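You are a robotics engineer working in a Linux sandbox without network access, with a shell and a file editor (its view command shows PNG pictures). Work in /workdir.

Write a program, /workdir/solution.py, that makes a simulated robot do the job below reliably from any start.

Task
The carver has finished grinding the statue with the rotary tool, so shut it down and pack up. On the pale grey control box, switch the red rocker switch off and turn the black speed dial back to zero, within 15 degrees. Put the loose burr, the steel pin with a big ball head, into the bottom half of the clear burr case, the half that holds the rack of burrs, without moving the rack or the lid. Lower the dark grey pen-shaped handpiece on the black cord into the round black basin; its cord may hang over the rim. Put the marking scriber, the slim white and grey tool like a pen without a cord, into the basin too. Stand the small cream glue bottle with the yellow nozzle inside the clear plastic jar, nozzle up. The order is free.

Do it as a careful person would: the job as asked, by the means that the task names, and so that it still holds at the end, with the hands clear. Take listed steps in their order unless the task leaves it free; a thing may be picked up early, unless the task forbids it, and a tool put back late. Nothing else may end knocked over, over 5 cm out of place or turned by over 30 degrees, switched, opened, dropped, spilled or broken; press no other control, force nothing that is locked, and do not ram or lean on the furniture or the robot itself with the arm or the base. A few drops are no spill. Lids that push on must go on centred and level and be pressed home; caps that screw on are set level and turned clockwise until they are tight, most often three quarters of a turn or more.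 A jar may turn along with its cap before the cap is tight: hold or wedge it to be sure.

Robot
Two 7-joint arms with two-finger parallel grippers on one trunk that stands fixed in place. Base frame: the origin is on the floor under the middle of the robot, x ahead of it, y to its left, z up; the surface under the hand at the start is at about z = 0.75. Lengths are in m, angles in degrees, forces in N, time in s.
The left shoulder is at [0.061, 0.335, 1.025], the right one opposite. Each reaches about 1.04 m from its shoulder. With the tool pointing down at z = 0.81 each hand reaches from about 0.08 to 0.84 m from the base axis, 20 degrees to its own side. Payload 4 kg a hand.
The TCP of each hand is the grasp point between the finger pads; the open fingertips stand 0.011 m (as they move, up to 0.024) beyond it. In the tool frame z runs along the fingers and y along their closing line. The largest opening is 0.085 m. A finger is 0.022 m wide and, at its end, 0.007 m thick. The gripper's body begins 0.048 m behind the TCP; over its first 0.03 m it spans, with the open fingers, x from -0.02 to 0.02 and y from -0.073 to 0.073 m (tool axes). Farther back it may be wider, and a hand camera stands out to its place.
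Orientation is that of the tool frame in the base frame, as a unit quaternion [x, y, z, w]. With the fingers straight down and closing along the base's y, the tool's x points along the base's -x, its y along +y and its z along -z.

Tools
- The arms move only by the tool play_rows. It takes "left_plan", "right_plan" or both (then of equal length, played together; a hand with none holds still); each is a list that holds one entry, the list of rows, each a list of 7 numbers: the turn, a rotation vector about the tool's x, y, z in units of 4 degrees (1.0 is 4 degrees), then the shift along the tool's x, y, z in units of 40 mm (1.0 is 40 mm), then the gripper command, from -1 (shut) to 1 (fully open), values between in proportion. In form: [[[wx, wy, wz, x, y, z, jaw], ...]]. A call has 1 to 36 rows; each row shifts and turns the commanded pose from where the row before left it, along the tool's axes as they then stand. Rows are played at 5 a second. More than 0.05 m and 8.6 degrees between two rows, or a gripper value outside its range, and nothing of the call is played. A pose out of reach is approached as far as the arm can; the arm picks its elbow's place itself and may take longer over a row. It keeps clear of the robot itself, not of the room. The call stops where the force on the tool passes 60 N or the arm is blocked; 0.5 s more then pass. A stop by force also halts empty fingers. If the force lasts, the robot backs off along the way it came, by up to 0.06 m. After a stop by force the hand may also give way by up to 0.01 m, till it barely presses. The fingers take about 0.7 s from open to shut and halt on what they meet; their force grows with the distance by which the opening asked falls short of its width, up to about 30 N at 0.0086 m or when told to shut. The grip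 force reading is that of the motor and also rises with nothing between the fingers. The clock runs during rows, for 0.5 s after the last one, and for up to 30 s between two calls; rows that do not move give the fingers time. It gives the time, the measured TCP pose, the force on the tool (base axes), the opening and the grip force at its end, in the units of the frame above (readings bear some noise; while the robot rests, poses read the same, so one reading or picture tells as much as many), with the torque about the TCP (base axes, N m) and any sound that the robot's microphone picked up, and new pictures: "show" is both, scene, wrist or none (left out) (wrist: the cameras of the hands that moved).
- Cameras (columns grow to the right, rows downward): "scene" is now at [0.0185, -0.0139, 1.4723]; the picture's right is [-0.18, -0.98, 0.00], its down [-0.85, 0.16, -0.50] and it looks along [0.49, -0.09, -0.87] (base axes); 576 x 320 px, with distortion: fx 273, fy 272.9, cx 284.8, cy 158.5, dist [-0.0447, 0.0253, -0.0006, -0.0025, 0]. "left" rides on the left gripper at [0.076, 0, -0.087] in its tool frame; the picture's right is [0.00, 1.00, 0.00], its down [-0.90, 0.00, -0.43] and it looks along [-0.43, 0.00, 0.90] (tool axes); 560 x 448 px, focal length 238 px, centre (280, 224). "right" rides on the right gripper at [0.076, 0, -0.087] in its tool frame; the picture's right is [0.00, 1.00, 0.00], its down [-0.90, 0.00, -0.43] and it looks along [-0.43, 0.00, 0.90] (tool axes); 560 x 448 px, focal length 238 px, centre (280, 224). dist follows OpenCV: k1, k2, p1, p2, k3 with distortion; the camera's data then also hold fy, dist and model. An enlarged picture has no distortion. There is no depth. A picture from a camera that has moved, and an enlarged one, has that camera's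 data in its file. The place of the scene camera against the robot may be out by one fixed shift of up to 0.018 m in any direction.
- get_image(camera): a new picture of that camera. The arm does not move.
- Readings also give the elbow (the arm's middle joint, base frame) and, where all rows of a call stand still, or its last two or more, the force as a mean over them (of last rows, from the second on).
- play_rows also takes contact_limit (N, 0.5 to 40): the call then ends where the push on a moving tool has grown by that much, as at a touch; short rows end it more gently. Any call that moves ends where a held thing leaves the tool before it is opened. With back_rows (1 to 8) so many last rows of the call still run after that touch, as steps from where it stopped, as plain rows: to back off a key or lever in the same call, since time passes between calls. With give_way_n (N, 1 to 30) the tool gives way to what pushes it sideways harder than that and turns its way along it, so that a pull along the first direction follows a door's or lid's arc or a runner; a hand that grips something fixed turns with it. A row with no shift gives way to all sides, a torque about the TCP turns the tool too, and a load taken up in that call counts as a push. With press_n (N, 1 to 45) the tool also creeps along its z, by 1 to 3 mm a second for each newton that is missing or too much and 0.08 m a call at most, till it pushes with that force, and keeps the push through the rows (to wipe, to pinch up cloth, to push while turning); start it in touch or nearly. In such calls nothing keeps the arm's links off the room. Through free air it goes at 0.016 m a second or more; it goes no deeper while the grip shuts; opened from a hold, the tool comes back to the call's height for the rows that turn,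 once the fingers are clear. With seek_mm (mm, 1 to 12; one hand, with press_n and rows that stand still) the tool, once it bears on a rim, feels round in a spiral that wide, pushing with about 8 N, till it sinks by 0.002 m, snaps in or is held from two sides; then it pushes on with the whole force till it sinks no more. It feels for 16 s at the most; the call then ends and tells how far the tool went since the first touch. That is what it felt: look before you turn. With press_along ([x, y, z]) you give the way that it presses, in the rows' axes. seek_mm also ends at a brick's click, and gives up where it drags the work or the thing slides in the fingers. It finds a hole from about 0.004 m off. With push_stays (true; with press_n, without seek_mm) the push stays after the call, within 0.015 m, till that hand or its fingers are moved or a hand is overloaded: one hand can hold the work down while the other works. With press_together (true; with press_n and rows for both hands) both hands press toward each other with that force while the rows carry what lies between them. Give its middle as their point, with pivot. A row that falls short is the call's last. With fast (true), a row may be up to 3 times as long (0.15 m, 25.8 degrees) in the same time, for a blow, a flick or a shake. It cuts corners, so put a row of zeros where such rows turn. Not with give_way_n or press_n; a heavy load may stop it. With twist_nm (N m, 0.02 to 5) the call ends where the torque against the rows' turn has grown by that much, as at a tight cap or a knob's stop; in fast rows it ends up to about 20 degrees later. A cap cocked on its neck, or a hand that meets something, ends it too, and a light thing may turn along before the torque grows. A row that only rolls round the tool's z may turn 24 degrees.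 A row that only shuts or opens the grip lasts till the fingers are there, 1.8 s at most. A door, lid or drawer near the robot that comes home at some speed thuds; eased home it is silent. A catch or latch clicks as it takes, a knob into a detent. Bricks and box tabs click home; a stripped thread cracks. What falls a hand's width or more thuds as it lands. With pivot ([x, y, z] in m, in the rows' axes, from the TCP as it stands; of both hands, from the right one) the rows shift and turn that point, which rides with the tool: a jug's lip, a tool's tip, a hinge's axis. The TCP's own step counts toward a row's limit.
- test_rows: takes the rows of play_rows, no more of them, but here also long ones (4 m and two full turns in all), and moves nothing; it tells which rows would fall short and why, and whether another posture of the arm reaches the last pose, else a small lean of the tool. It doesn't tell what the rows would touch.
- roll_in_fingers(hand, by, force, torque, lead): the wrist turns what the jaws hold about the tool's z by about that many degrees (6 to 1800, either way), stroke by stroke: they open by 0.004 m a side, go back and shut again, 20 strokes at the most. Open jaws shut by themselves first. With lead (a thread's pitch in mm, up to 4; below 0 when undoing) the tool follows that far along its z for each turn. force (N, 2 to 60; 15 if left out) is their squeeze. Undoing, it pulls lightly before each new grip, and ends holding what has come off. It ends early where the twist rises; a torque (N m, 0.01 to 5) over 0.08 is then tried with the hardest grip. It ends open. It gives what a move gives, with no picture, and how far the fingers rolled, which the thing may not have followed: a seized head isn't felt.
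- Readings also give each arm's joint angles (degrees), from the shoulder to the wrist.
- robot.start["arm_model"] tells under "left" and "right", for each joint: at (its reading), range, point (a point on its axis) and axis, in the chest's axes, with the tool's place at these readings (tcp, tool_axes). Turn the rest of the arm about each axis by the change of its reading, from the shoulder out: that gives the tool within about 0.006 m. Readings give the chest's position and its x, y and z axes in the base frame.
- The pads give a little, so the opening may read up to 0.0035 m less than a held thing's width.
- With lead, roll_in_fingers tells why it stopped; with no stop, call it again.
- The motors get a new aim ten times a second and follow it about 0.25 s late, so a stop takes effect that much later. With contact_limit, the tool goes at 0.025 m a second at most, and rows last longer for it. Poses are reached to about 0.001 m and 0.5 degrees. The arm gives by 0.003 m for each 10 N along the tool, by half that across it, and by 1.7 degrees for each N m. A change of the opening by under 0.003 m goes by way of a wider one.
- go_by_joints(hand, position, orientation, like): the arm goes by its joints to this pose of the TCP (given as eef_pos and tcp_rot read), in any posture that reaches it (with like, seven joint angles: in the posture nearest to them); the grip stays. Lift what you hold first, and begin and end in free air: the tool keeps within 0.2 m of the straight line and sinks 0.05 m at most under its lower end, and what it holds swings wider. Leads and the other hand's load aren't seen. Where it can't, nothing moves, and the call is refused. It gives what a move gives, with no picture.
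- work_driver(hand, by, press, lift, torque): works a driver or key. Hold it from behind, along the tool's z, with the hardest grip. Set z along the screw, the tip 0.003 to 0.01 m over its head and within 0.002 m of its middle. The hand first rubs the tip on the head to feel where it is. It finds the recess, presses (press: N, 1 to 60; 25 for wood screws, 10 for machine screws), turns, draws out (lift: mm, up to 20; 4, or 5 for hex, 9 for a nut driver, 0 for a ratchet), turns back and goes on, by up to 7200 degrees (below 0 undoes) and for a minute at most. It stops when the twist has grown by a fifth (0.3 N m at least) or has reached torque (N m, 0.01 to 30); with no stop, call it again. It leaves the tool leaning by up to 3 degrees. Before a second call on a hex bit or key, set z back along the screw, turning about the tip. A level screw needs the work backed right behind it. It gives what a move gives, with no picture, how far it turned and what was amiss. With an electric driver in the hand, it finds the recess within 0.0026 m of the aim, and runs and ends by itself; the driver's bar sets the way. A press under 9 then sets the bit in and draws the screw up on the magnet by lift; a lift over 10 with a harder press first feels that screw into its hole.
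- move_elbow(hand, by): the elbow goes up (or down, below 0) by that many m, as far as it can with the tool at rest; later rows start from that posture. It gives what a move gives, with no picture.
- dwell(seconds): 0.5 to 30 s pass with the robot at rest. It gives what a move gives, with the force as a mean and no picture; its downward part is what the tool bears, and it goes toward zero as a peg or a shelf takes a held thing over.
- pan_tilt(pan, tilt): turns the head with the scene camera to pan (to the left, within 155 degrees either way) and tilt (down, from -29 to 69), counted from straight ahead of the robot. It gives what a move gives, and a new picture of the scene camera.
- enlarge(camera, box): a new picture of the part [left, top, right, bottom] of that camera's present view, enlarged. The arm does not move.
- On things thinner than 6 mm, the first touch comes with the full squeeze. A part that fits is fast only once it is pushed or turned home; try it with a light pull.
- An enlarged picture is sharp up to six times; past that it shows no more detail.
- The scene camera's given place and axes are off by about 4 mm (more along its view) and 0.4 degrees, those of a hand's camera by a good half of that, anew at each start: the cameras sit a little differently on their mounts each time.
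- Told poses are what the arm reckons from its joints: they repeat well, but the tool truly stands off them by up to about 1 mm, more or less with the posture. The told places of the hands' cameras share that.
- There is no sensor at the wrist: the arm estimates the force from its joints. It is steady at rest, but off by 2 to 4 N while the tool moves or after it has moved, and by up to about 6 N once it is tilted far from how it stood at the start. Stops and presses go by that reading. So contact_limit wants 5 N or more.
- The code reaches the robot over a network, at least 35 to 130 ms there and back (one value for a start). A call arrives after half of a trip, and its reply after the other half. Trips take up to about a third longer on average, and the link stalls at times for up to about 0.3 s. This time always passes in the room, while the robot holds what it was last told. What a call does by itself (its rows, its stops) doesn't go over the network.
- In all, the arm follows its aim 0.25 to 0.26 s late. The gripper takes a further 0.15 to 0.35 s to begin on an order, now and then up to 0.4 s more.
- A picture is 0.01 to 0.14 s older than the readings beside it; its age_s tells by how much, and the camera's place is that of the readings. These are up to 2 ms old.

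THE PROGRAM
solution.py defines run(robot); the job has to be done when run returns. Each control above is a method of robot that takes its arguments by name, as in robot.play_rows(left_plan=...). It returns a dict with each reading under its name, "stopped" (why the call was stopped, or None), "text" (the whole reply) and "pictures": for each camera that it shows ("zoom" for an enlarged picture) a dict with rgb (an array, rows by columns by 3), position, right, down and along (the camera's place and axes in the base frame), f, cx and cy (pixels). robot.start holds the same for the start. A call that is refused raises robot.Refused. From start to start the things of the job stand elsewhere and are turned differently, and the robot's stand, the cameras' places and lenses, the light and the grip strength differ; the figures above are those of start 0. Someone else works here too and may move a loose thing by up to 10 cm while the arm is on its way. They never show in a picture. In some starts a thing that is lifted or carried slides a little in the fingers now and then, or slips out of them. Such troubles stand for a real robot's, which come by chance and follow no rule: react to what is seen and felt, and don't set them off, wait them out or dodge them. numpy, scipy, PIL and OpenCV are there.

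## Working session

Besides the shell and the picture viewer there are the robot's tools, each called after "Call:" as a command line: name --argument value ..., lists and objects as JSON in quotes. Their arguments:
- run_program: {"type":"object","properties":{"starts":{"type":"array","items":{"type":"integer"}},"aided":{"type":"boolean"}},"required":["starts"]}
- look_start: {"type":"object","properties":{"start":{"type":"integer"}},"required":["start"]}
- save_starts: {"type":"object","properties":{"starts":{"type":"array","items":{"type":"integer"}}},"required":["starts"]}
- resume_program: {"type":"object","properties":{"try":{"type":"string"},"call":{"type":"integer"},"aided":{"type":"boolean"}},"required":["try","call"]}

Start 0 reads:
time_s: 0.0
left_eef_pos: [0.4475, 0.1049, 1.0789]
left_tcp_rot: [0.001, 1.0, -0.001, 0.0]
left_wrist_force: [0.0, 0.0, 0.0]
left_wrist_torque: [0.0, 0.0, 0.0]
left_grip_width: 0.0851
left_grasp_force: 0.1
left_joint angles: [13.6, 20.7, -24.4, 76.9, 8.4, 84.1, 142.5]
left_elbow: [0.203, 0.3012, 1.4191]
right_eef_pos: [0.2851, -0.5931, 1.0778]
right_tcp_rot: [0.0, 1.0, 0.0, 0.0]
right_wrist_force: [0.0, 0.0, 0.0]
right_wrist_torque: [0.0, 0.0, 0.0]
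right_grip_width: 0.0851
right_grasp_force: 0.0
right_joint angles: [-47.8, 5.0, 2.0, 95.4, -0.2, 79.6, -130.1]
right_elbow: [0.0808, -0.3611, 1.4439]
chest position: [0.0001, -0.0002, 1.0248]
chest axes: [[1.0, -0.0002, 0.0], [0.0002, 1.0, 0.0], [0.0, 0.0, 1.0]]
head pan, tilt: [-10.6, 60.3]
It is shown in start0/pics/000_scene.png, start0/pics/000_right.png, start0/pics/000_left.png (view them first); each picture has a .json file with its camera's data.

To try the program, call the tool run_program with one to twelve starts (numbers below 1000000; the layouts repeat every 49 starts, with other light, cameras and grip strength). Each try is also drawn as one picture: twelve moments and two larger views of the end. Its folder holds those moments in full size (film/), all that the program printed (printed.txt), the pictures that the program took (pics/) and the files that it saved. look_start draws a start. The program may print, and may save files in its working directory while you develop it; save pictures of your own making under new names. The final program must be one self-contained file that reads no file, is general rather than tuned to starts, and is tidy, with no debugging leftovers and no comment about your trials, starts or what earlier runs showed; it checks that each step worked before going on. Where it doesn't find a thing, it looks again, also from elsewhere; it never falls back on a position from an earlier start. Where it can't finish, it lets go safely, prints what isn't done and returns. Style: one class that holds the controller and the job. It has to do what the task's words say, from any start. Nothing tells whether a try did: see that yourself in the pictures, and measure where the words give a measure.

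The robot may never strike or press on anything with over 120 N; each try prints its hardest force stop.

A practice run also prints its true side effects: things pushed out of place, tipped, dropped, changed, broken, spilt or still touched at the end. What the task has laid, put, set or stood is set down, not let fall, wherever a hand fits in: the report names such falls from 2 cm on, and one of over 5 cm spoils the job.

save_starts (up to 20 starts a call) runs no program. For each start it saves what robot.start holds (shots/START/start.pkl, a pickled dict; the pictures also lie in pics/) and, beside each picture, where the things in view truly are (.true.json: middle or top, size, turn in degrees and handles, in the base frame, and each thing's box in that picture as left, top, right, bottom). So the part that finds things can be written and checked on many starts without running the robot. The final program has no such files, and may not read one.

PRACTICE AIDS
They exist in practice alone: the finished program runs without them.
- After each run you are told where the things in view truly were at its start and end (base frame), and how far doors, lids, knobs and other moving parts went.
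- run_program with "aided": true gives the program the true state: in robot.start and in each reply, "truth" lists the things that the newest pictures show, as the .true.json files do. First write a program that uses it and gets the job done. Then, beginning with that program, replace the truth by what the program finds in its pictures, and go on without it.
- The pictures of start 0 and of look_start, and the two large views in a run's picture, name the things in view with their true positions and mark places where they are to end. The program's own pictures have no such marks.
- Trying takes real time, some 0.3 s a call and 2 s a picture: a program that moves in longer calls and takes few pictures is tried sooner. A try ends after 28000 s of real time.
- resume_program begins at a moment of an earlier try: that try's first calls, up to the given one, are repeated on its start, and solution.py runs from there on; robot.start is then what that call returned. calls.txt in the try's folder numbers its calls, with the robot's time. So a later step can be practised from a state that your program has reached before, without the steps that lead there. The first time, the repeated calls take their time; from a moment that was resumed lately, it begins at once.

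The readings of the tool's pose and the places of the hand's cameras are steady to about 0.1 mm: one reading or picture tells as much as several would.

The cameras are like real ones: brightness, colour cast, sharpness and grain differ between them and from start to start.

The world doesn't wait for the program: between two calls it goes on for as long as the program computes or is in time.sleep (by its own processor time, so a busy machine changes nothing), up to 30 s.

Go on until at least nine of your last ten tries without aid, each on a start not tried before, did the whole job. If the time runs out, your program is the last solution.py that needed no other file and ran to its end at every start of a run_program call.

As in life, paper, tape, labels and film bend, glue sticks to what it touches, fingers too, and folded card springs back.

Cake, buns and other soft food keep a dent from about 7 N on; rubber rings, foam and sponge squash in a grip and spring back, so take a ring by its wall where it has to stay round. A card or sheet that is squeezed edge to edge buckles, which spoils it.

```bash
cd /workdir; ls -laR . | head -50; for f in start0/pics/*.json; do echo $f; cat $f; echo; done; nproc; free -g; python3 -V; pip list 2>/dev/null
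```

```text
.:
total 16
drwxr-xr-x  4 agent agent 4096 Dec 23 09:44 .
drwxr-xr-x 22 root  root  4096 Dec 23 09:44 ..
drwxr-xr-x  2 agent agent 4096 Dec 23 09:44 pics
drwxr-xr-x  3 agent agent 4096 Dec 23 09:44 start0

./pics:
total 8
drwxr-xr-x 2 agent agent 4096 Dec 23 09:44 .
drwxr-xr-x 4 agent agent 4096 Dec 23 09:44 ..

./start0:
total 12
drwxr-xr-x 3 agent agent 4096 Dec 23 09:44 .
drwxr-xr-x 4 agent agent 4096 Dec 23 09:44 ..
drwxr-xr-x 2 agent agent 4096 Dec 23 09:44 pics

./start0/pics:
total 992
drwxr-xr-x 2 agent agent   4096 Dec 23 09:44 .
drwxr-xr-x 3 agent agent   4096 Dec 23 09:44 ..
-rw-r--r-- 1 agent agent    197 Jan  1  1970 000_left.json
-rw-r--r-- 1 agent agent 359208 Jan  1  1970 000_left.png
-rw-r--r-- 1 agent agent    195 Jan  1  1970 000_right.json
-rw-r--r-- 1 agent agent 337779 Jan  1  1970 000_right.png
-rw-r--r-- 1 agent agent    278 Jan  1  1970 000_scene.json
-rw-r--r-- 1 agent agent 292862 Jan  1  1970 000_scene.png
start0/pics/000_left.json
{"position": [0.3708, 0.1054, 1.1661], "right": [0.0019, 1.0, -0.0001], "down": [0.9024, -0.0018, 0.4308], "along": [0.4308, -0.0009, -0.9024], "f": 237.7, "cx": 280.0, "cy": 224.0, "age_s": 0.047}
start0/pics/000_right.json
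{"position": [0.2087, -0.5915, 1.1654], "right": [0.0005, 1.0, 0.001], "down": [0.9026, -0.0009, 0.4303], "along": [0.4303, 0.0007, -0.9026], "f": 237.7, "cx": 280.0, "cy": 224.0, "age_s": 0.025}
start0/pics/000_scene.json
{"position": [0.0185, -0.0139, 1.4723], "right": [-0.1836, -0.983, 0.0], "down": [-0.8538, 0.1595, -0.4955], "along": [0.4871, -0.091, -0.8686], "f": 273.0, "cx": 284.8, "cy": 158.5, "fy": 272.9, "dist": [-0.0447, 0.0253, -0.0006, -0.0025, 0], "model": "radial", "age_s": 0.045}
2
               total        used        free      shared  buff/cache   available
Mem:               3           0           3           0           0           3
Swap:              0           0           0
Python 3.13.15
```

View /workdir/start0/pics/000_scene.png

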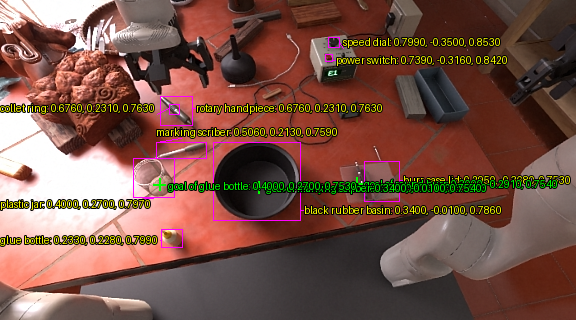

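View /workdir/start0/pics/000_left.png

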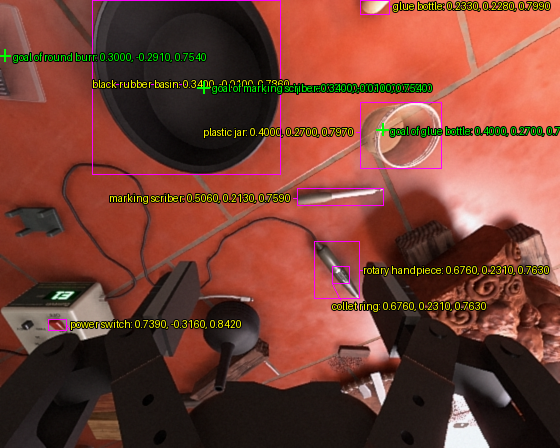

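View /workdir/start0/pics/000_right.png

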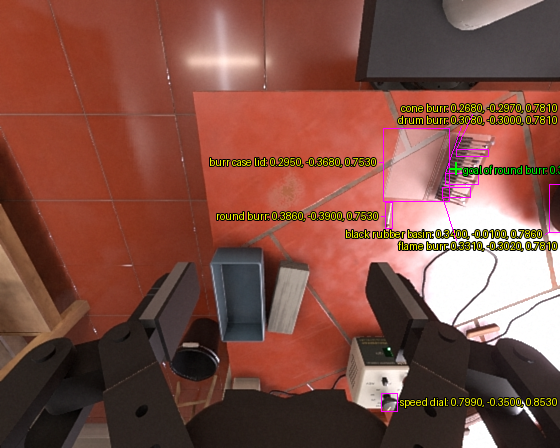

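Call:
save_starts --starts '[0,1,2,3,4,5,6,7,8,9,10,11,12,13,14,15,16,17,18,19]'

```text
shots/0: start.pkl, pics/000_scene.true.json, pics/000_right.true.json, pics/000_left.true.json
shots/1: start.pkl, pics/000_scene.true.json, pics/000_right.true.json, pics/000_left.true.json
shots/2: start.pkl, pics/000_scene.true.json, pics/000_right.true.json, pics/000_left.true.json
shots/3: start.pkl, pics/000_scene.true.json, pics/000_right.true.json, pics/000_left.true.json
shots/4: start.pkl, pics/000_scene.true.json, pics/000_right.true.json, pics/000_left.true.json
shots/5: start.pkl, pics/000_scene.true.json, pics/000_right.true.json, pics/000_left.true.json
shots/6: start.pkl, pics/000_scene.true.json, pics/000_right.true.json, pics/000_left.true.json
shots/7: start.pkl, pics/000_scene.true.json, pics/000_right.true.json, pics/000_left.true.json
shots/8: start.pkl, pics/000_scene.true.json, pics/000_right.true.json, pics/000_left.true.json
shots/9: start.pkl, pics/000_scene.true.json, pics/000_right.true.json, pics/000_left.true.json
shots/10: start.pkl, pics/000_scene.true.json, pics/000_right.true.json, pics/000_left.true.json
shots/11: start.pkl, pics/000_scene.true.json, pics/000_right.true.json, pics/000_left.true.json
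shots/12: start.pkl, pics/000_scene.true.json, pics/000_right.true.json, pics/000_left.true.json
shots/13: start.pkl, pics/000_scene.true.json, pics/000_right.true.json, pics/000_left.true.json
shots/14: start.pkl, pics/000_scene.true.json, pics/000_right.true.json, pics/000_left.true.json
shots/15: start.pkl, pics/000_scene.true.json, pics/000_right.true.json, pics/000_left.true.json
shots/16: start.pkl, pics/000_scene.true.json, pics/000_right.true.json, pics/000_left.true.json
shots/17: start.pkl, pics/000_scene.true.json, pics/000_right.true.json, pics/000_left.true.json
shots/18: start.pkl, pics/000_scene.true.json, pics/000_right.true.json, pics/000_left.true.json
shots/19: start.pkl, pics/000_scene.true.json, pics/000_right.true.json, pics/000_left.true.json
```

```bash
cd /workdir; ls; python3 -c "
import numpy, scipy, cv2, PIL; print(numpy.__version__, scipy.__version__, cv2.__version__, PIL.__version__)
import pkgutil; print([m.name for m in pkgutil.iter_modules() if 'site-packages' in str(m.module_finder)])"; which gcc g++ cc clang
```

```text
pics
shots
start0
2.3.5 1.16.1 4.12.0 12.3.0
['OpenGL', 'PIL', 'absl', 'etils', 'fsspec', 'glfw', 'importlib_resources', 'mujoco', 'numpy', 'scipy', 'typing_extensions', 'zipp']which: no gcc in (/usr/local/sbin:/usr/local/bin:/usr/sbin:/usr/bin:/sbin:/bin)
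which: no g++ in (/usr/local/sbin:/usr/local/bin:/usr/sbin:/usr/bin:/sbin:/bin)
which: no cc in (/usr/local/sbin:/usr/local/bin:/usr/sbin:/usr/bin:/sbin:/bin)
which: no clang in (/usr/local/sbin:/usr/local/bin:/usr/sbin:/usr/bin:/sbin:/bin)
```

```bash
cd /workdir; ls -R shots/0; cat shots/0/pics/000_scene.true.json; echo; cat shots/0/pics/000_right.true.json; echo; python3 -c "
import pickle
s=pickle.load(open('shots/0/start.pkl','rb'))
for k,v in s.items():
    if k=='pictures':
        for c,p in v.items(): print(c,{a:(b if a!='rgb' else b.shape) for a,b in p.items()})
    else: print(k, v)
"
```

```text
shots/0:
pics
start.pkl

shots/0/pics:
000_left.json
000_left.png
000_left.true.json
000_right.json
000_right.png
000_right.true.json
000_scene.json
000_scene.png
000_scene.true.json
{"time_s": 0.0, "things": [{"name": "power switch", "centre": [0.739, -0.316, 0.842], "moves": "turns", "axis": [0.0, 1.0, 0.0], "pivot": [0.738, -0.316, 0.839], "now": 14.0, "shut_open": [-14.0, 14.0], "box": [325, 54, 332, 61]}, {"name": "speed dial", "centre": [0.799, -0.35, 0.853], "handles": [[0.799, -0.35, 0.856]], "moves": "turns", "axis": [0.0, 0.0, -1.0], "pivot": [0.799, -0.35, 0.838], "now": 150.0, "shut_open": [0.0, 270.0], "box": [328, 37, 339, 47]}, {"name": "round burr", "centre": [0.386, -0.39, 0.753], "size": [0.007, 0.007, 0.052], "yaw": -90.0, "tilt": 87, "foot_top_z": [0.747, 0.758]}, {"name": "burr case", "top": [0.3, -0.291, 0.754], "size": [0.11, 0.068], "yaw": -4.0}, {"name": "rotary handpiece", "centre": [0.676, 0.231, 0.763], "size": [0.029, 0.027, 0.156], "yaw": 126.0, "tilt": 91, "foot_top_z": [0.748, 0.779], "box": [160, 96, 192, 125]}, {"name": "black rubber basin", "top": [0.34, -0.01, 0.754], "size": [0.12, 0.12], "yaw": -90.0}, {"name": "marking scriber",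 "centre": [0.506, 0.213, 0.759], "size": [0.154, 0.018, 0.018], "yaw": 98.0, "tilt": 9, "foot_top_z": [0.749, 0.769], "box": [156, 142, 206, 158]}, {"name": "glue bottle", "centre": [0.233, 0.228, 0.799], "size": [0.035, 0.035, 0.098], "yaw": -176.0, "tilt": 0, "foot_top_z": [0.75, 0.848], "box": [161, 229, 182, 247]}, {"name": "plastic jar", "top": [0.4, 0.27, 0.753], "size": [0.044, 0.044], "yaw": -90.0}, {"name": "plastic jar", "centre": [0.4, 0.27, 0.797], "size": [0.076, 0.074, 0.094], "yaw": -90.0, "tilt": 0, "foot_top_z": [0.75, 0.844], "box": [133, 158, 174, 197]}, {"name": "black rubber basin", "centre": [0.34, -0.01, 0.786], "size": [0.23, 0.224, 0.072], "yaw": -90.0, "tilt": 0, "foot_top_z": [0.75, 0.822], "box": [213, 142, 300, 220]}, {"name": "burr case lid", "centre": [0.295, -0.368, 0.753], "handles": [[0.292, -0.406, 0.755]], "moves": "turns", "axis": [1.0, -0.07, 0.0], "pivot": [0.297, -0.329, 0.76], "now": 180.0, "shut_open": [0.0, 180.0], "box": [364, 161, 399, 201]}, {"name": "collet ring", "centre": [0.676, 0.231, 0.763], "handles": [[0.676, 0.23, 0.763]], "moves": "turns", "axis": [0.81, 0.59, -0.02], "pivot": [0.676, 0.23, 0.763], "now": -0.0, "shut_open": [0.0, 60.0], "box": [169, 104, 179, 114]}, {"name": "drum burr", "centre": [0.308, -0.3, 0.781], "size": [0.004, 0.004, 0.051], "yaw": -4.0, "tilt": 20, "foot_top_z": [0.756, 0.806]}, {"name": "flame burr", "centre": [0.331, -0.302, 0.781], "size": [0.004, 0.004, 0.051], "yaw": -4.0, "tilt": 20, "foot_top_z": [0.756, 0.806]}, {"name": "cone burr", "centre": [0.268, -0.297, 0.781], "size": [0.004, 0.004, 0.051], "yaw": -4.0, "tilt": 20, "foot_top_z": [0.756, 0.806]}]}
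{"time_s": 0.0, "things": [{"name": "power switch", "centre": [0.739, -0.316, 0.842], "moves": "turns", "axis": [0.0, 1.0, 0.0], "pivot": [0.738, -0.316, 0.839], "now": 14.0, "shut_open": [-14.0, 14.0]}, {"name": "speed dial", "centre": [0.799, -0.35, 0.853], "handles": [[0.799, -0.35, 0.856]], "moves": "turns", "axis": [0.0, 0.0, -1.0], "pivot": [0.799, -0.35, 0.838], "now": 150.0, "shut_open": [0.0, 270.0], "box": [381, 393, 397, 411]}, {"name": "round burr", "centre": [0.386, -0.39, 0.753], "size": [0.007, 0.007, 0.052], "yaw": -90.0, "tilt": 87, "foot_top_z": [0.747, 0.758], "box": [385, 202, 392, 228]}, {"name": "burr case", "top": [0.3, -0.291, 0.754], "size": [0.11, 0.068], "yaw": -4.0}, {"name": "rotary handpiece", "centre": [0.676, 0.231, 0.763], "size": [0.029, 0.027, 0.156], "yaw": 126.0, "tilt": 91, "foot_top_z": [0.748, 0.779]}, {"name": "black rubber basin", "top": [0.34, -0.01, 0.754], "size": [0.12, 0.12], "yaw": -90.0}, {"name": "marking scriber", "centre": [0.506, 0.213, 0.759], "size": [0.154, 0.018, 0.018], "yaw": 98.0, "tilt": 9, "foot_top_z": [0.749, 0.769]}, {"name": "glue bottle", "centre": [0.233, 0.228, 0.799], "size": [0.035, 0.035, 0.098], "yaw": -176.0, "tilt": 0, "foot_top_z": [0.75, 0.848]}, {"name": "plastic jar", "top": [0.4, 0.27, 0.753], "size": [0.044, 0.044], "yaw": -90.0}, {"name": "plastic jar", "centre": [0.4, 0.27, 0.797], "size": [0.076, 0.074, 0.094], "yaw": -90.0, "tilt": 0, "foot_top_z": [0.75, 0.844]}, {"name": "black rubber basin", "centre": [0.34, -0.01, 0.786], "size": [0.23, 0.224, 0.072], "yaw": -90.0, "tilt": 0, "foot_top_z": [0.75, 0.822], "box": [549, 184, 560, 232]}, {"name": "burr case lid", "centre": [0.295, -0.368, 0.753], "handles": [[0.292, -0.406, 0.755]], "moves": "turns", "axis": [1.0, -0.07, 0.0], "pivot": [0.297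, -0.329, 0.76], "now": 180.0, "shut_open": [0.0, 180.0], "box": [383, 128, 449, 201]}, {"name": "collet ring", "centre": [0.676, 0.231, 0.763], "handles": [[0.676, 0.23, 0.763]], "moves": "turns", "axis": [0.81, 0.59, -0.02], "pivot": [0.676, 0.23, 0.763], "now": -0.0, "shut_open": [0.0, 60.0]}, {"name": "drum burr", "centre": [0.308, -0.3, 0.781], "size": [0.004, 0.004, 0.051], "yaw": -4.0, "tilt": 20, "foot_top_z": [0.756, 0.806], "box": [445, 173, 478, 184]}, {"name": "flame burr", "centre": [0.331, -0.302, 0.781], "size": [0.004, 0.004, 0.051], "yaw": -4.0, "tilt": 20, "foot_top_z": [0.756, 0.806], "box": [442, 187, 470, 197]}, {"name": "cone burr", "centre": [0.268, -0.297, 0.781], "size": [0.004, 0.004, 0.051], "yaw": -4.0, "tilt": 20, "foot_top_z": [0.756, 0.806], "box": [456, 149, 488, 156]}]}
stopped None
text time_s: 0.0
left_eef_pos: [0.4475, 0.1049, 1.0789]
left_tcp_rot: [0.001, 1.0, -0.001, 0.0]
left_wrist_force: [0.0, 0.0, 0.0]
left_wrist_torque: [0.0, 0.0, 0.0]
left_grip_width: 0.0851
left_grasp_force: 0.1
left_joint angles: [13.6, 20.7, -24.4, 76.9, 8.4, 84.1, 142.5]
left_elbow: [0.203, 0.3012, 1.4191]
right_eef_pos: [0.2851, -0.5931, 1.0778]
right_tcp_rot: [0.0, 1.0, 0.0, 0.0]
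right_wrist_force: [0.0, 0.0, 0.0]
right_wrist_torque: [0.0, 0.0, 0.0]
right_grip_width: 0.0851
right_grasp_force: 0.0
right_joint angles: [-47.8, 5.0, 2.0, 95.4, -0.2, 79.6, -130.1]
right_elbow: [0.0808, -0.3611, 1.4439]
chest position: [0.0001, -0.0002, 1.0248]
chest axes: [[1.0, -0.0002, 0.0], [0.0002, 1.0, 0.0], [0.0, 0.0, 1.0]]
head pan, tilt: [-10.6, 60.3]
time_s 0.0
left_eef_pos [0.4475, 0.1049, 1.0789]
left_tcp_rot [0.001, 1.0, -0.001, 0.0]
left_wrist_force [0.0, 0.0, 0.0]
left_wrist_torque [0.0, 0.0, 0.0]
left_grip_width 0.0851
left_grasp_force 0.1
left_joint angles [13.6, 20.7, -24.4, 76.9, 8.4, 84.1, 142.5]
left_elbow [0.203, 0.3012, 1.4191]
right_eef_pos [0.2851, -0.5931, 1.0778]
right_tcp_rot [0.0, 1.0, 0.0, 0.0]
right_wrist_force [0.0, 0.0, 0.0]
right_wrist_torque [0.0, 0.0, 0.0]
right_grip_width 0.0851
right_grasp_force 0.0
right_joint angles [-47.8, 5.0, 2.0, 95.4, -0.2, 79.6, -130.1]
right_elbow [0.0808, -0.3611, 1.4439]
chest position [0.0001, -0.0002, 1.0248]
chest axes [[1.0, -0.0002, 0.0], [0.0002, 1.0, 0.0], [0.0, 0.0, 1.0]]
head pan, tilt [-10.6, 60.3]
scene {'position': array([ 0.0185, -0.0139,  1.4723]), 'right': array([-0.1836, -0.983 ,  0.    ]), 'down': array([-0.8538,  0.1595, -0.4955]), 'along': array([ 0.4871, -0.091 , -0.8686]), 'f': 273.0, 'cx': 284.8, 'cy': 158.5, 'fy': 272.9, 'dist': array([-0.0447,  0.0253, -0.0006, -0.0025,  0.    ]), 'model': 'radial', 'age_s': 0.045, 'rgb': (320, 576, 3)}
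right {'position': array([ 0.2087, -0.5915,  1.1654]), 'right': array([5.e-04, 1.e+00, 1.e-03]), 'down': array([ 9.026e-01, -9.000e-04,  4.303e-01]), 'along': array([ 4.303e-01,  7.000e-04, -9.026e-01]), 'f': 237.7, 'cx': 280.0, 'cy': 224.0, 'age_s': 0.025, 'rgb': (448, 560, 3)}
left {'position': array([0.3708, 0.1054, 1.1661]), 'right': array([ 1.9e-03,  1.0e+00, -1.0e-04]), 'down': array([ 0.9024, -0.0018,  0.4308]), 'along': array([ 4.308e-01, -9.000e-04, -9.024e-01]), 'f': 237.7, 'cx': 280.0, 'cy': 224.0, 'age_s': 0.047, 'rgb': (448, 560, 3)}
arm_model {'left': {'at': [13.65, 20.67, -24.45, 76.93, 8.4, 84.12, 142.54], 'range': [[-175.0, 175.0], [-126.0, 126.0], [-175.0, 175.0], [2.0, 145.0], [-175.0, 175.0], [-117.0, 117.0], [-175.0, 175.0]], 'point': [[0.06, 0.33, -0.1284], [0.0613, 0.3352, 0.0], [0.1349, 0.3239, 0.1968], [0.2033, 0.3013, 0.3946], [0.364, 0.1699, 0.3744], [0.4474, 0.1055, 0.3637], [0.4474, 0.1052, 0.1962]], 'axis': [[0.0, 0.0, -1.0], [0.2359, 0.9718, 0.0], [0.343, -0.0833, 0.9356], [0.591, 0.7933, -0.1461], [0.7887, -0.6063, -0.1014], [0.6094, 0.7929, -0.0007], [0.0005, -0.0012, -1.0]], 'slides': [False, False, False, False, False, False, False], 'tcp': [0.4474, 0.105, 0.0542], 'tool_axes': [[-1.0, 0.0014, -0.0005], [0.0014, 1.0, -0.0012], [0.0005, -0.0012, -1.0]]}, 'right': {'at': [-47.81, 4.99, 2.03, 95.42, -0.19, 79.59, -130.12], 'range': [[-175.0, 175.0], [-126.0, 126.0], [-175.0, 175.0], [2.0, 145.0], [-175.0, 175.0], [-117.0, 117.0], [-175.0, 175.0]], 'point': [[0.06, -0.33, -0.1284], [0.056, -0.3336, 0.0], [0.0636, -0.3514, 0.2096], [0.0807, -0.3609, 0.4191], [0.2178, -0.5135, 0.3815], [0.285, -0.5931, 0.3624], [0.2852, -0.5929, 0.1949]], 'axis': [[0.0, 0.0, 1.0], [0.7409, 0.6716, 0.0], [-0.0584, 0.0644, -0.9962], [0.7642, 0.645, -0.0031], [-0.634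, 0.752, 0.1806], [0.7646, 0.6445, 0.0001], [-0.0002, 0.0, 1.0]], 'slides': [False, False, False, False, False, False, False], 'tcp': [0.2852, -0.5929, 0.0529], 'tool_axes': [[-1.0, -0.0003, -0.0002], [-0.0003, 1.0, 0.0], [0.0002, 0.0, -1.0]]}}
```

Call:
save_starts --starts '[20,21,22,23,24,25,26,27,28,29,30,31,32,33,34,35,36,37,38]'

```text
shots/20: start.pkl, pics/000_scene.true.json, pics/000_right.true.json, pics/000_left.true.json
shots/21: start.pkl, pics/000_scene.true.json, pics/000_right.true.json, pics/000_left.true.json
shots/22: start.pkl, pics/000_scene.true.json, pics/000_right.true.json, pics/000_left.true.json
shots/23: start.pkl, pics/000_scene.true.json, pics/000_right.true.json, pics/000_left.true.json
shots/24: start.pkl, pics/000_scene.true.json, pics/000_right.true.json, pics/000_left.true.json
shots/25: start.pkl, pics/000_scene.true.json, pics/000_right.true.json, pics/000_left.true.json
shots/26: start.pkl, pics/000_scene.true.json, pics/000_right.true.json, pics/000_left.true.json
shots/27: start.pkl, pics/000_scene.true.json, pics/000_right.true.json, pics/000_left.true.json
shots/28: start.pkl, pics/000_scene.true.json, pics/000_right.true.json, pics/000_left.true.json
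shots/29: start.pkl, pics/000_scene.true.json, pics/000_right.true.json, pics/000_left.true.json
shots/30: start.pkl, pics/000_scene.true.json, pics/000_right.true.json, pics/000_left.true.json
shots/31: start.pkl, pics/000_scene.true.json, pics/000_right.true.json, pics/000_left.true.json
shots/32: start.pkl, pics/000_scene.true.json, pics/000_right.true.json, pics/000_left.true.json
shots/33: start.pkl, pics/000_scene.true.json, pics/000_right.true.json, pics/000_left.true.json
shots/34: start.pkl, pics/000_scene.true.json, pics/000_right.true.json, pics/000_left.true.json
shots/35: start.pkl, pics/000_scene.true.json, pics/000_right.true.json, pics/000_left.true.json
shots/36: start.pkl, pics/000_scene.true.json, pics/000_right.true.json, pics/000_left.true.json
shots/37: start.pkl, pics/000_scene.true.json, pics/000_right.true.json, pics/000_left.true.json
shots/38: start.pkl, pics/000_scene.true.json, pics/000_right.true.json, pics/000_left.true.json
```

```bash
cd /workdir; mkdir -p dev view; cat > dev/summ.py <<'E'
import json,pickle,sys,glob,os
import numpy as np
ids=sorted(int(os.path.basename(d)) for d in glob.glob('shots/*'))
def things(i):
    T={}
    for c in ['scene','left','right']:
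        for t in json.load(open(f'shots/{i}/pics/000_{c}.true.json'))['things']:
            k=t['name']+('_top' if 'top' in t else '')
            T[k]=t
    return T
names=['power switch','speed dial','round burr','burr case_top','burr case lid','rotary handpiece','marking scriber','glue bottle','plastic jar','black rubber basin']
for n in names:
    print(n)
    for i in ids:
        t=things(i).get(n)
        print('  ',i,{k:v for k,v in t.items() if k not in('name','box','moves')} if t else None)
for i in ids:
    s=pickle.load(open(f'shots/{i}/start.pkl','rb'))
    print(i,s['left_eef_pos'],s['right_eef_pos'],s['chest position'],s['head pan, tilt'],s['pictures']['scene']['position'])
E
python3 dev/summ.py | cut -c1-220 | awk 'NR<=400' > view/summ.txt; grep -n -v '^ ' view/summ.txt | head -60; sed -n 1,65p view/summ.txt
```

```text
1:power switch
41:speed dial
81:round burr
121:burr case_top
161:burr case lid
201:rotary handpiece
241:marking scriber
281:glue bottle
321:plastic jar
361:black rubber basin
power switch
   0 {'centre': [0.739, -0.316, 0.842], 'axis': [0.0, 1.0, 0.0], 'pivot': [0.738, -0.316, 0.839], 'now': 14.0, 'shut_open': [-14.0, 14.0]}
   1 {'centre': [0.739, -0.266, 0.842], 'axis': [0.0, 1.0, 0.0], 'pivot': [0.738, -0.266, 0.839], 'now': 14.0, 'shut_open': [-14.0, 14.0]}
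   2 {'centre': [0.739, -0.316, 0.842], 'axis': [0.0, 1.0, 0.0], 'pivot': [0.738, -0.316, 0.839], 'now': 14.0, 'shut_open': [-14.0, 14.0]}
   3 {'centre': [0.789, -0.266, 0.842], 'axis': [0.0, 1.0, 0.0], 'pivot': [0.788, -0.266, 0.839], 'now': 14.0, 'shut_open': [-14.0, 14.0]}
   4 {'centre': [0.739, -0.266, 0.842], 'axis': [0.0, 1.0, 0.0], 'pivot': [0.738, -0.266, 0.839], 'now': 14.0, 'shut_open': [-14.0, 14.0]}
   5 {'centre': [0.789, -0.216, 0.842], 'axis': [0.0, 1.0, 0.0], 'pivot': [0.788, -0.216, 0.839], 'now': 14.0, 'shut_open': [-14.0, 14.0]}
   6 {'centre': [0.739, -0.316, 0.842], 'axis': [0.0, 1.0, 0.0], 'pivot': [0.738, -0.316, 0.839], 'now': 14.0, 'shut_open': [-14.0, 14.0]}
   7 {'centre': [0.789, -0.266, 0.842], 'axis': [0.0, 1.0, 0.0], 'pivot': [0.788, -0.266, 0.839], 'now': 14.0, 'shut_open': [-14.0, 14.0]}
   8 {'centre': [0.739, -0.266, 0.842], 'axis': [0.0, 1.0, 0.0], 'pivot': [0.738, -0.266, 0.839], 'now': 14.0, 'shut_open': [-14.0, 14.0]}
   9 {'centre': [0.789, -0.266, 0.842], 'axis': [0.0, 1.0, 0.0], 'pivot': [0.788, -0.266, 0.839], 'now': 14.0, 'shut_open': [-14.0, 14.0]}
   10 {'centre': [0.739, -0.216, 0.842], 'axis': [0.0, 1.0, 0.0], 'pivot': [0.738, -0.216, 0.839], 'now': 14.0, 'shut_open': [-14.0, 14.0]}
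   11 {'centre': [0.739, -0.266, 0.842], 'axis': [0.0, 1.0, 0.0], 'pivot': [0.738, -0.266, 0.839], 'now': 14.0, 'shut_open': [-14.0, 14.0]}
   12 {'centre': [0.739, -0.266, 0.842], 'axis': [0.0, 1.0, 0.0], 'pivot': [0.738, -0.266, 0.839], 'now': 14.0, 'shut_open': [-14.0, 14.0]}
   13 {'centre': [0.739, -0.266, 0.842], 'axis': [0.0, 1.0, 0.0], 'pivot': [0.738, -0.266, 0.839], 'now': 14.0, 'shut_open': [-14.0, 14.0]}
   14 {'centre': [0.739, -0.316, 0.842], 'axis': [0.0, 1.0, 0.0], 'pivot': [0.738, -0.316, 0.839], 'now': 14.0, 'shut_open': [-14.0, 14.0]}
   15 {'centre': [0.739, -0.266, 0.842], 'axis': [0.0, 1.0, 0.0], 'pivot': [0.738, -0.266, 0.839], 'now': 14.0, 'shut_open': [-14.0, 14.0]}
   16 {'centre': [0.739, -0.216, 0.842], 'axis': [0.0, 1.0, 0.0], 'pivot': [0.738, -0.216, 0.839], 'now': 14.0, 'shut_open': [-14.0, 14.0]}
   17 {'centre': [0.739, -0.316, 0.842], 'axis': [0.0, 1.0, 0.0], 'pivot': [0.738, -0.316, 0.839], 'now': 14.0, 'shut_open': [-14.0, 14.0]}
   18 {'centre': [0.789, -0.266, 0.842], 'axis': [0.0, 1.0, 0.0], 'pivot': [0.788, -0.266, 0.839], 'now': 14.0, 'shut_open': [-14.0, 14.0]}
   19 {'centre': [0.789, -0.316, 0.842], 'axis': [0.0, 1.0, 0.0], 'pivot': [0.788, -0.316, 0.839], 'now': 14.0, 'shut_open': [-14.0, 14.0]}
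   20 {'centre': [0.739, -0.266, 0.842], 'axis': [0.0, 1.0, 0.0], 'pivot': [0.738, -0.266, 0.839], 'now': 14.0, 'shut_open': [-14.0, 14.0]}
   21 {'centre': [0.739, -0.266, 0.842], 'axis': [0.0, 1.0, 0.0], 'pivot': [0.738, -0.266, 0.839], 'now': 14.0, 'shut_open': [-14.0, 14.0]}
   22 {'centre': [0.739, -0.216, 0.842], 'axis': [0.0, 1.0, 0.0], 'pivot': [0.738, -0.216, 0.839], 'now': 14.0, 'shut_open': [-14.0, 14.0]}
   23 {'centre': [0.789, -0.266, 0.842], 'axis': [0.0, 1.0, 0.0], 'pivot': [0.788, -0.266, 0.839], 'now': 14.0, 'shut_open': [-14.0, 14.0]}
   24 {'centre': [0.789, -0.316, 0.842], 'axis': [0.0, 1.0, 0.0], 'pivot': [0.788, -0.316, 0.839], 'now': 14.0, 'shut_open': [-14.0, 14.0]}
   25 {'centre': [0.739, -0.266, 0.842], 'axis': [0.0, 1.0, 0.0], 'pivot': [0.738, -0.266, 0.839], 'now': 14.0, 'shut_open': [-14.0, 14.0]}
   26 {'centre': [0.739, -0.266, 0.842], 'axis': [0.0, 1.0, 0.0], 'pivot': [0.738, -0.266, 0.839], 'now': 14.0, 'shut_open': [-14.0, 14.0]}
   27 {'centre': [0.739, -0.216, 0.842], 'axis': [0.0, 1.0, 0.0], 'pivot': [0.738, -0.216, 0.839], 'now': 14.0, 'shut_open': [-14.0, 14.0]}
   28 {'centre': [0.739, -0.316, 0.842], 'axis': [0.0, 1.0, 0.0], 'pivot': [0.738, -0.316, 0.839], 'now': 14.0, 'shut_open': [-14.0, 14.0]}
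   29 {'centre': [0.739, -0.266, 0.842], 'axis': [0.0, 1.0, 0.0], 'pivot': [0.738, -0.266, 0.839], 'now': 14.0, 'shut_open': [-14.0, 14.0]}
   30 {'centre': [0.739, -0.266, 0.842], 'axis': [0.0, 1.0, 0.0], 'pivot': [0.738, -0.266, 0.839], 'now': 14.0, 'shut_open': [-14.0, 14.0]}
   31 {'centre': [0.789, -0.266, 0.842], 'axis': [0.0, 1.0, 0.0], 'pivot': [0.788, -0.266, 0.839], 'now': 14.0, 'shut_open': [-14.0, 14.0]}
   32 {'centre': [0.739, -0.316, 0.842], 'axis': [0.0, 1.0, 0.0], 'pivot': [0.738, -0.316, 0.839], 'now': 14.0, 'shut_open': [-14.0, 14.0]}
   33 {'centre': [0.739, -0.216, 0.842], 'axis': [0.0, 1.0, 0.0], 'pivot': [0.738, -0.216, 0.839], 'now': 14.0, 'shut_open': [-14.0, 14.0]}
   34 {'centre': [0.789, -0.316, 0.842], 'axis': [0.0, 1.0, 0.0], 'pivot': [0.788, -0.316, 0.839], 'now': 14.0, 'shut_open': [-14.0, 14.0]}
   35 {'centre': [0.739, -0.216, 0.842], 'axis': [0.0, 1.0, 0.0], 'pivot': [0.738, -0.216, 0.839], 'now': 14.0, 'shut_open': [-14.0, 14.0]}
   36 {'centre': [0.739, -0.216, 0.842], 'axis': [0.0, 1.0, 0.0], 'pivot': [0.738, -0.216, 0.839], 'now': 14.0, 'shut_open': [-14.0, 14.0]}
   37 {'centre': [0.739, -0.316, 0.842], 'axis': [0.0, 1.0, 0.0], 'pivot': [0.738, -0.316, 0.839], 'now': 14.0, 'shut_open': [-14.0, 14.0]}
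   38 {'centre': [0.739, -0.266, 0.842], 'axis': [0.0, 1.0, 0.0], 'pivot': [0.738, -0.266, 0.839], 'now': 14.0, 'shut_open': [-14.0, 14.0]}
speed dial
   0 {'centre': [0.799, -0.35, 0.853], 'handles': [[0.799, -0.35, 0.856]], 'axis': [0.0, 0.0, -1.0], 'pivot': [0.799, -0.35, 0.838], 'now': 150.0, 'shut_open': [0.0, 270.0]}
   1 {'centre': [0.799, -0.3, 0.853], 'handles': [[0.799, -0.3, 0.856]], 'axis': [0.0, 0.0, -1.0], 'pivot': [0.799, -0.3, 0.838], 'now': 150.0, 'shut_open': [0.0, 270.0]}
   2 {'centre': [0.799, -0.35, 0.853], 'handles': [[0.799, -0.35, 0.856]], 'axis': [0.0, 0.0, -1.0], 'pivot': [0.799, -0.35, 0.838], 'now': 150.0, 'shut_open': [0.0, 270.0]}
   3 {'centre': [0.849, -0.3, 0.853], 'handles': [[0.849, -0.3, 0.856]], 'axis': [0.0, 0.0, -1.0], 'pivot': [0.849, -0.3, 0.838], 'now': 150.0, 'shut_open': [0.0, 270.0]}
   4 {'centre': [0.799, -0.3, 0.853], 'handles': [[0.799, -0.3, 0.856]], 'axis': [0.0, 0.0, -1.0], 'pivot': [0.799, -0.3, 0.838], 'now': 150.0, 'shut_open': [0.0, 270.0]}
   5 {'centre': [0.849, -0.25, 0.853], 'handles': [[0.849, -0.25, 0.856]], 'axis': [0.0, 0.0, -1.0], 'pivot': [0.849, -0.25, 0.838], 'now': 150.0, 'shut_open': [0.0, 270.0]}
   6 {'centre': [0.799, -0.35, 0.853], 'handles': [[0.799, -0.35, 0.856]], 'axis': [0.0, 0.0, -1.0], 'pivot': [0.799, -0.35, 0.838], 'now': 150.0, 'shut_open': [0.0, 270.0]}
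   7 {'centre': [0.849, -0.3, 0.853], 'handles': [[0.849, -0.3, 0.856]], 'axis': [0.0, 0.0, -1.0], 'pivot': [0.849, -0.3, 0.838], 'now': 150.0, 'shut_open': [0.0, 270.0]}
   8 {'centre': [0.799, -0.3, 0.853], 'handles': [[0.799, -0.3, 0.856]], 'axis': [0.0, 0.0, -1.0], 'pivot': [0.799, -0.3, 0.838], 'now': 150.0, 'shut_open': [0.0, 270.0]}
   9 {'centre': [0.849, -0.3, 0.853], 'handles': [[0.849, -0.3, 0.856]], 'axis': [0.0, 0.0, -1.0], 'pivot': [0.849, -0.3, 0.838], 'now': 150.0, 'shut_open': [0.0, 270.0]}
   10 {'centre': [0.799, -0.25, 0.853], 'handles': [[0.799, -0.25, 0.856]], 'axis': [0.0, 0.0, -1.0], 'pivot': [0.799, -0.25, 0.838], 'now': 150.0, 'shut_open': [0.0, 270.0]}
   11 {'centre': [0.799, -0.3, 0.853], 'handles': [[0.799, -0.3, 0.856]], 'axis': [0.0, 0.0, -1.0], 'pivot': [0.799, -0.3, 0.838], 'now': 150.0, 'shut_open': [0.0, 270.0]}
   12 {'centre': [0.799, -0.3, 0.853], 'handles': [[0.799, -0.3, 0.856]], 'axis': [0.0, 0.0, -1.0], 'pivot': [0.799, -0.3, 0.838], 'now': 150.0, 'shut_open': [0.0, 270.0]}
   13 {'centre': [0.799, -0.3, 0.853], 'handles': [[0.799, -0.3, 0.856]], 'axis': [0.0, 0.0, -1.0], 'pivot': [0.799, -0.3, 0.838], 'now': 150.0, 'shut_open': [0.0, 270.0]}
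   14 {'centre': [0.799, -0.35, 0.853], 'handles': [[0.799, -0.35, 0.856]], 'axis': [0.0, 0.0, -1.0], 'pivot': [0.799, -0.35, 0.838], 'now': 150.0, 'shut_open': [0.0, 270.0]}
   15 {'centre': [0.799, -0.3, 0.853], 'handles': [[0.799, -0.3, 0.856]], 'axis': [0.0, 0.0, -1.0], 'pivot': [0.799, -0.3, 0.838], 'now': 150.0, 'shut_open': [0.0, 270.0]}
   16 {'centre': [0.799, -0.25, 0.853], 'handles': [[0.799, -0.25, 0.856]], 'axis': [0.0, 0.0, -1.0], 'pivot': [0.799, -0.25, 0.838], 'now': 150.0, 'shut_open': [0.0, 270.0]}
   17 {'centre': [0.799, -0.35, 0.853], 'handles': [[0.799, -0.35, 0.856]], 'axis': [0.0, 0.0, -1.0], 'pivot': [0.799, -0.35, 0.838], 'now': 150.0, 'shut_open': [0.0, 270.0]}
   18 {'centre': [0.849, -0.3, 0.853], 'handles': [[0.849, -0.3, 0.856]], 'axis': [0.0, 0.0, -1.0], 'pivot': [0.849, -0.3, 0.838], 'now': 150.0, 'shut_open': [0.0, 270.0]}
   19 {'centre': [0.849, -0.35, 0.853], 'handles': [[0.849, -0.35, 0.856]], 'axis': [0.0, 0.0, -1.0], 'pivot': [0.849, -0.35, 0.838], 'now': 150.0, 'shut_open': [0.0, 270.0]}
   20 {'centre': [0.799, -0.3, 0.853], 'handles': [[0.799, -0.3, 0.856]], 'axis': [0.0, 0.0, -1.0], 'pivot': [0.799, -0.3, 0.838], 'now': 150.0, 'shut_open': [0.0, 270.0]}
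   21 {'centre': [0.799, -0.3, 0.853], 'handles': [[0.799, -0.3, 0.856]], 'axis': [0.0, 0.0, -1.0], 'pivot': [0.799, -0.3, 0.838], 'now': 150.0, 'shut_open': [0.0, 270.0]}
   22 {'centre': [0.799, -0.25, 0.853], 'handles': [[0.799, -0.25, 0.856]], 'axis': [0.0, 0.0, -1.0], 'pivot': [0.799, -0.25, 0.838], 'now': 150.0, 'shut_open': [0.0, 270.0]}
   23 {'centre': [0.849, -0.3, 0.853], 'handles': [[0.849, -0.3, 0.856]], 'axis': [0.0, 0.0, -1.0], 'pivot': [0.849, -0.3, 0.838], 'now': 150.0, 'shut_open': [0.0, 270.0]}
```

Call:
save_starts --starts '[39,40,41,42,43,44,45,46,47,48]'

```text
shots/39: start.pkl, pics/000_scene.true.json, pics/000_right.true.json, pics/000_left.true.json
shots/40: start.pkl, pics/000_scene.true.json, pics/000_right.true.json, pics/000_left.true.json
shots/41: start.pkl, pics/000_scene.true.json, pics/000_right.true.json, pics/000_left.true.json
shots/42: start.pkl, pics/000_scene.true.json, pics/000_right.true.json, pics/000_left.true.json
shots/43: start.pkl, pics/000_scene.true.json, pics/000_right.true.json, pics/000_left.true.json
shots/44: start.pkl, pics/000_scene.true.json, pics/000_right.true.json, pics/000_left.true.json
shots/45: start.pkl, pics/000_scene.true.json, pics/000_right.true.json, pics/000_left.true.json
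shots/46: start.pkl, pics/000_scene.true.json, pics/000_right.true.json, pics/000_left.true.json
shots/47: start.pkl, pics/000_scene.true.json, pics/000_right.true.json, pics/000_left.true.json
shots/48: start.pkl, pics/000_scene.true.json, pics/000_right.true.json, pics/000_left.true.json
```

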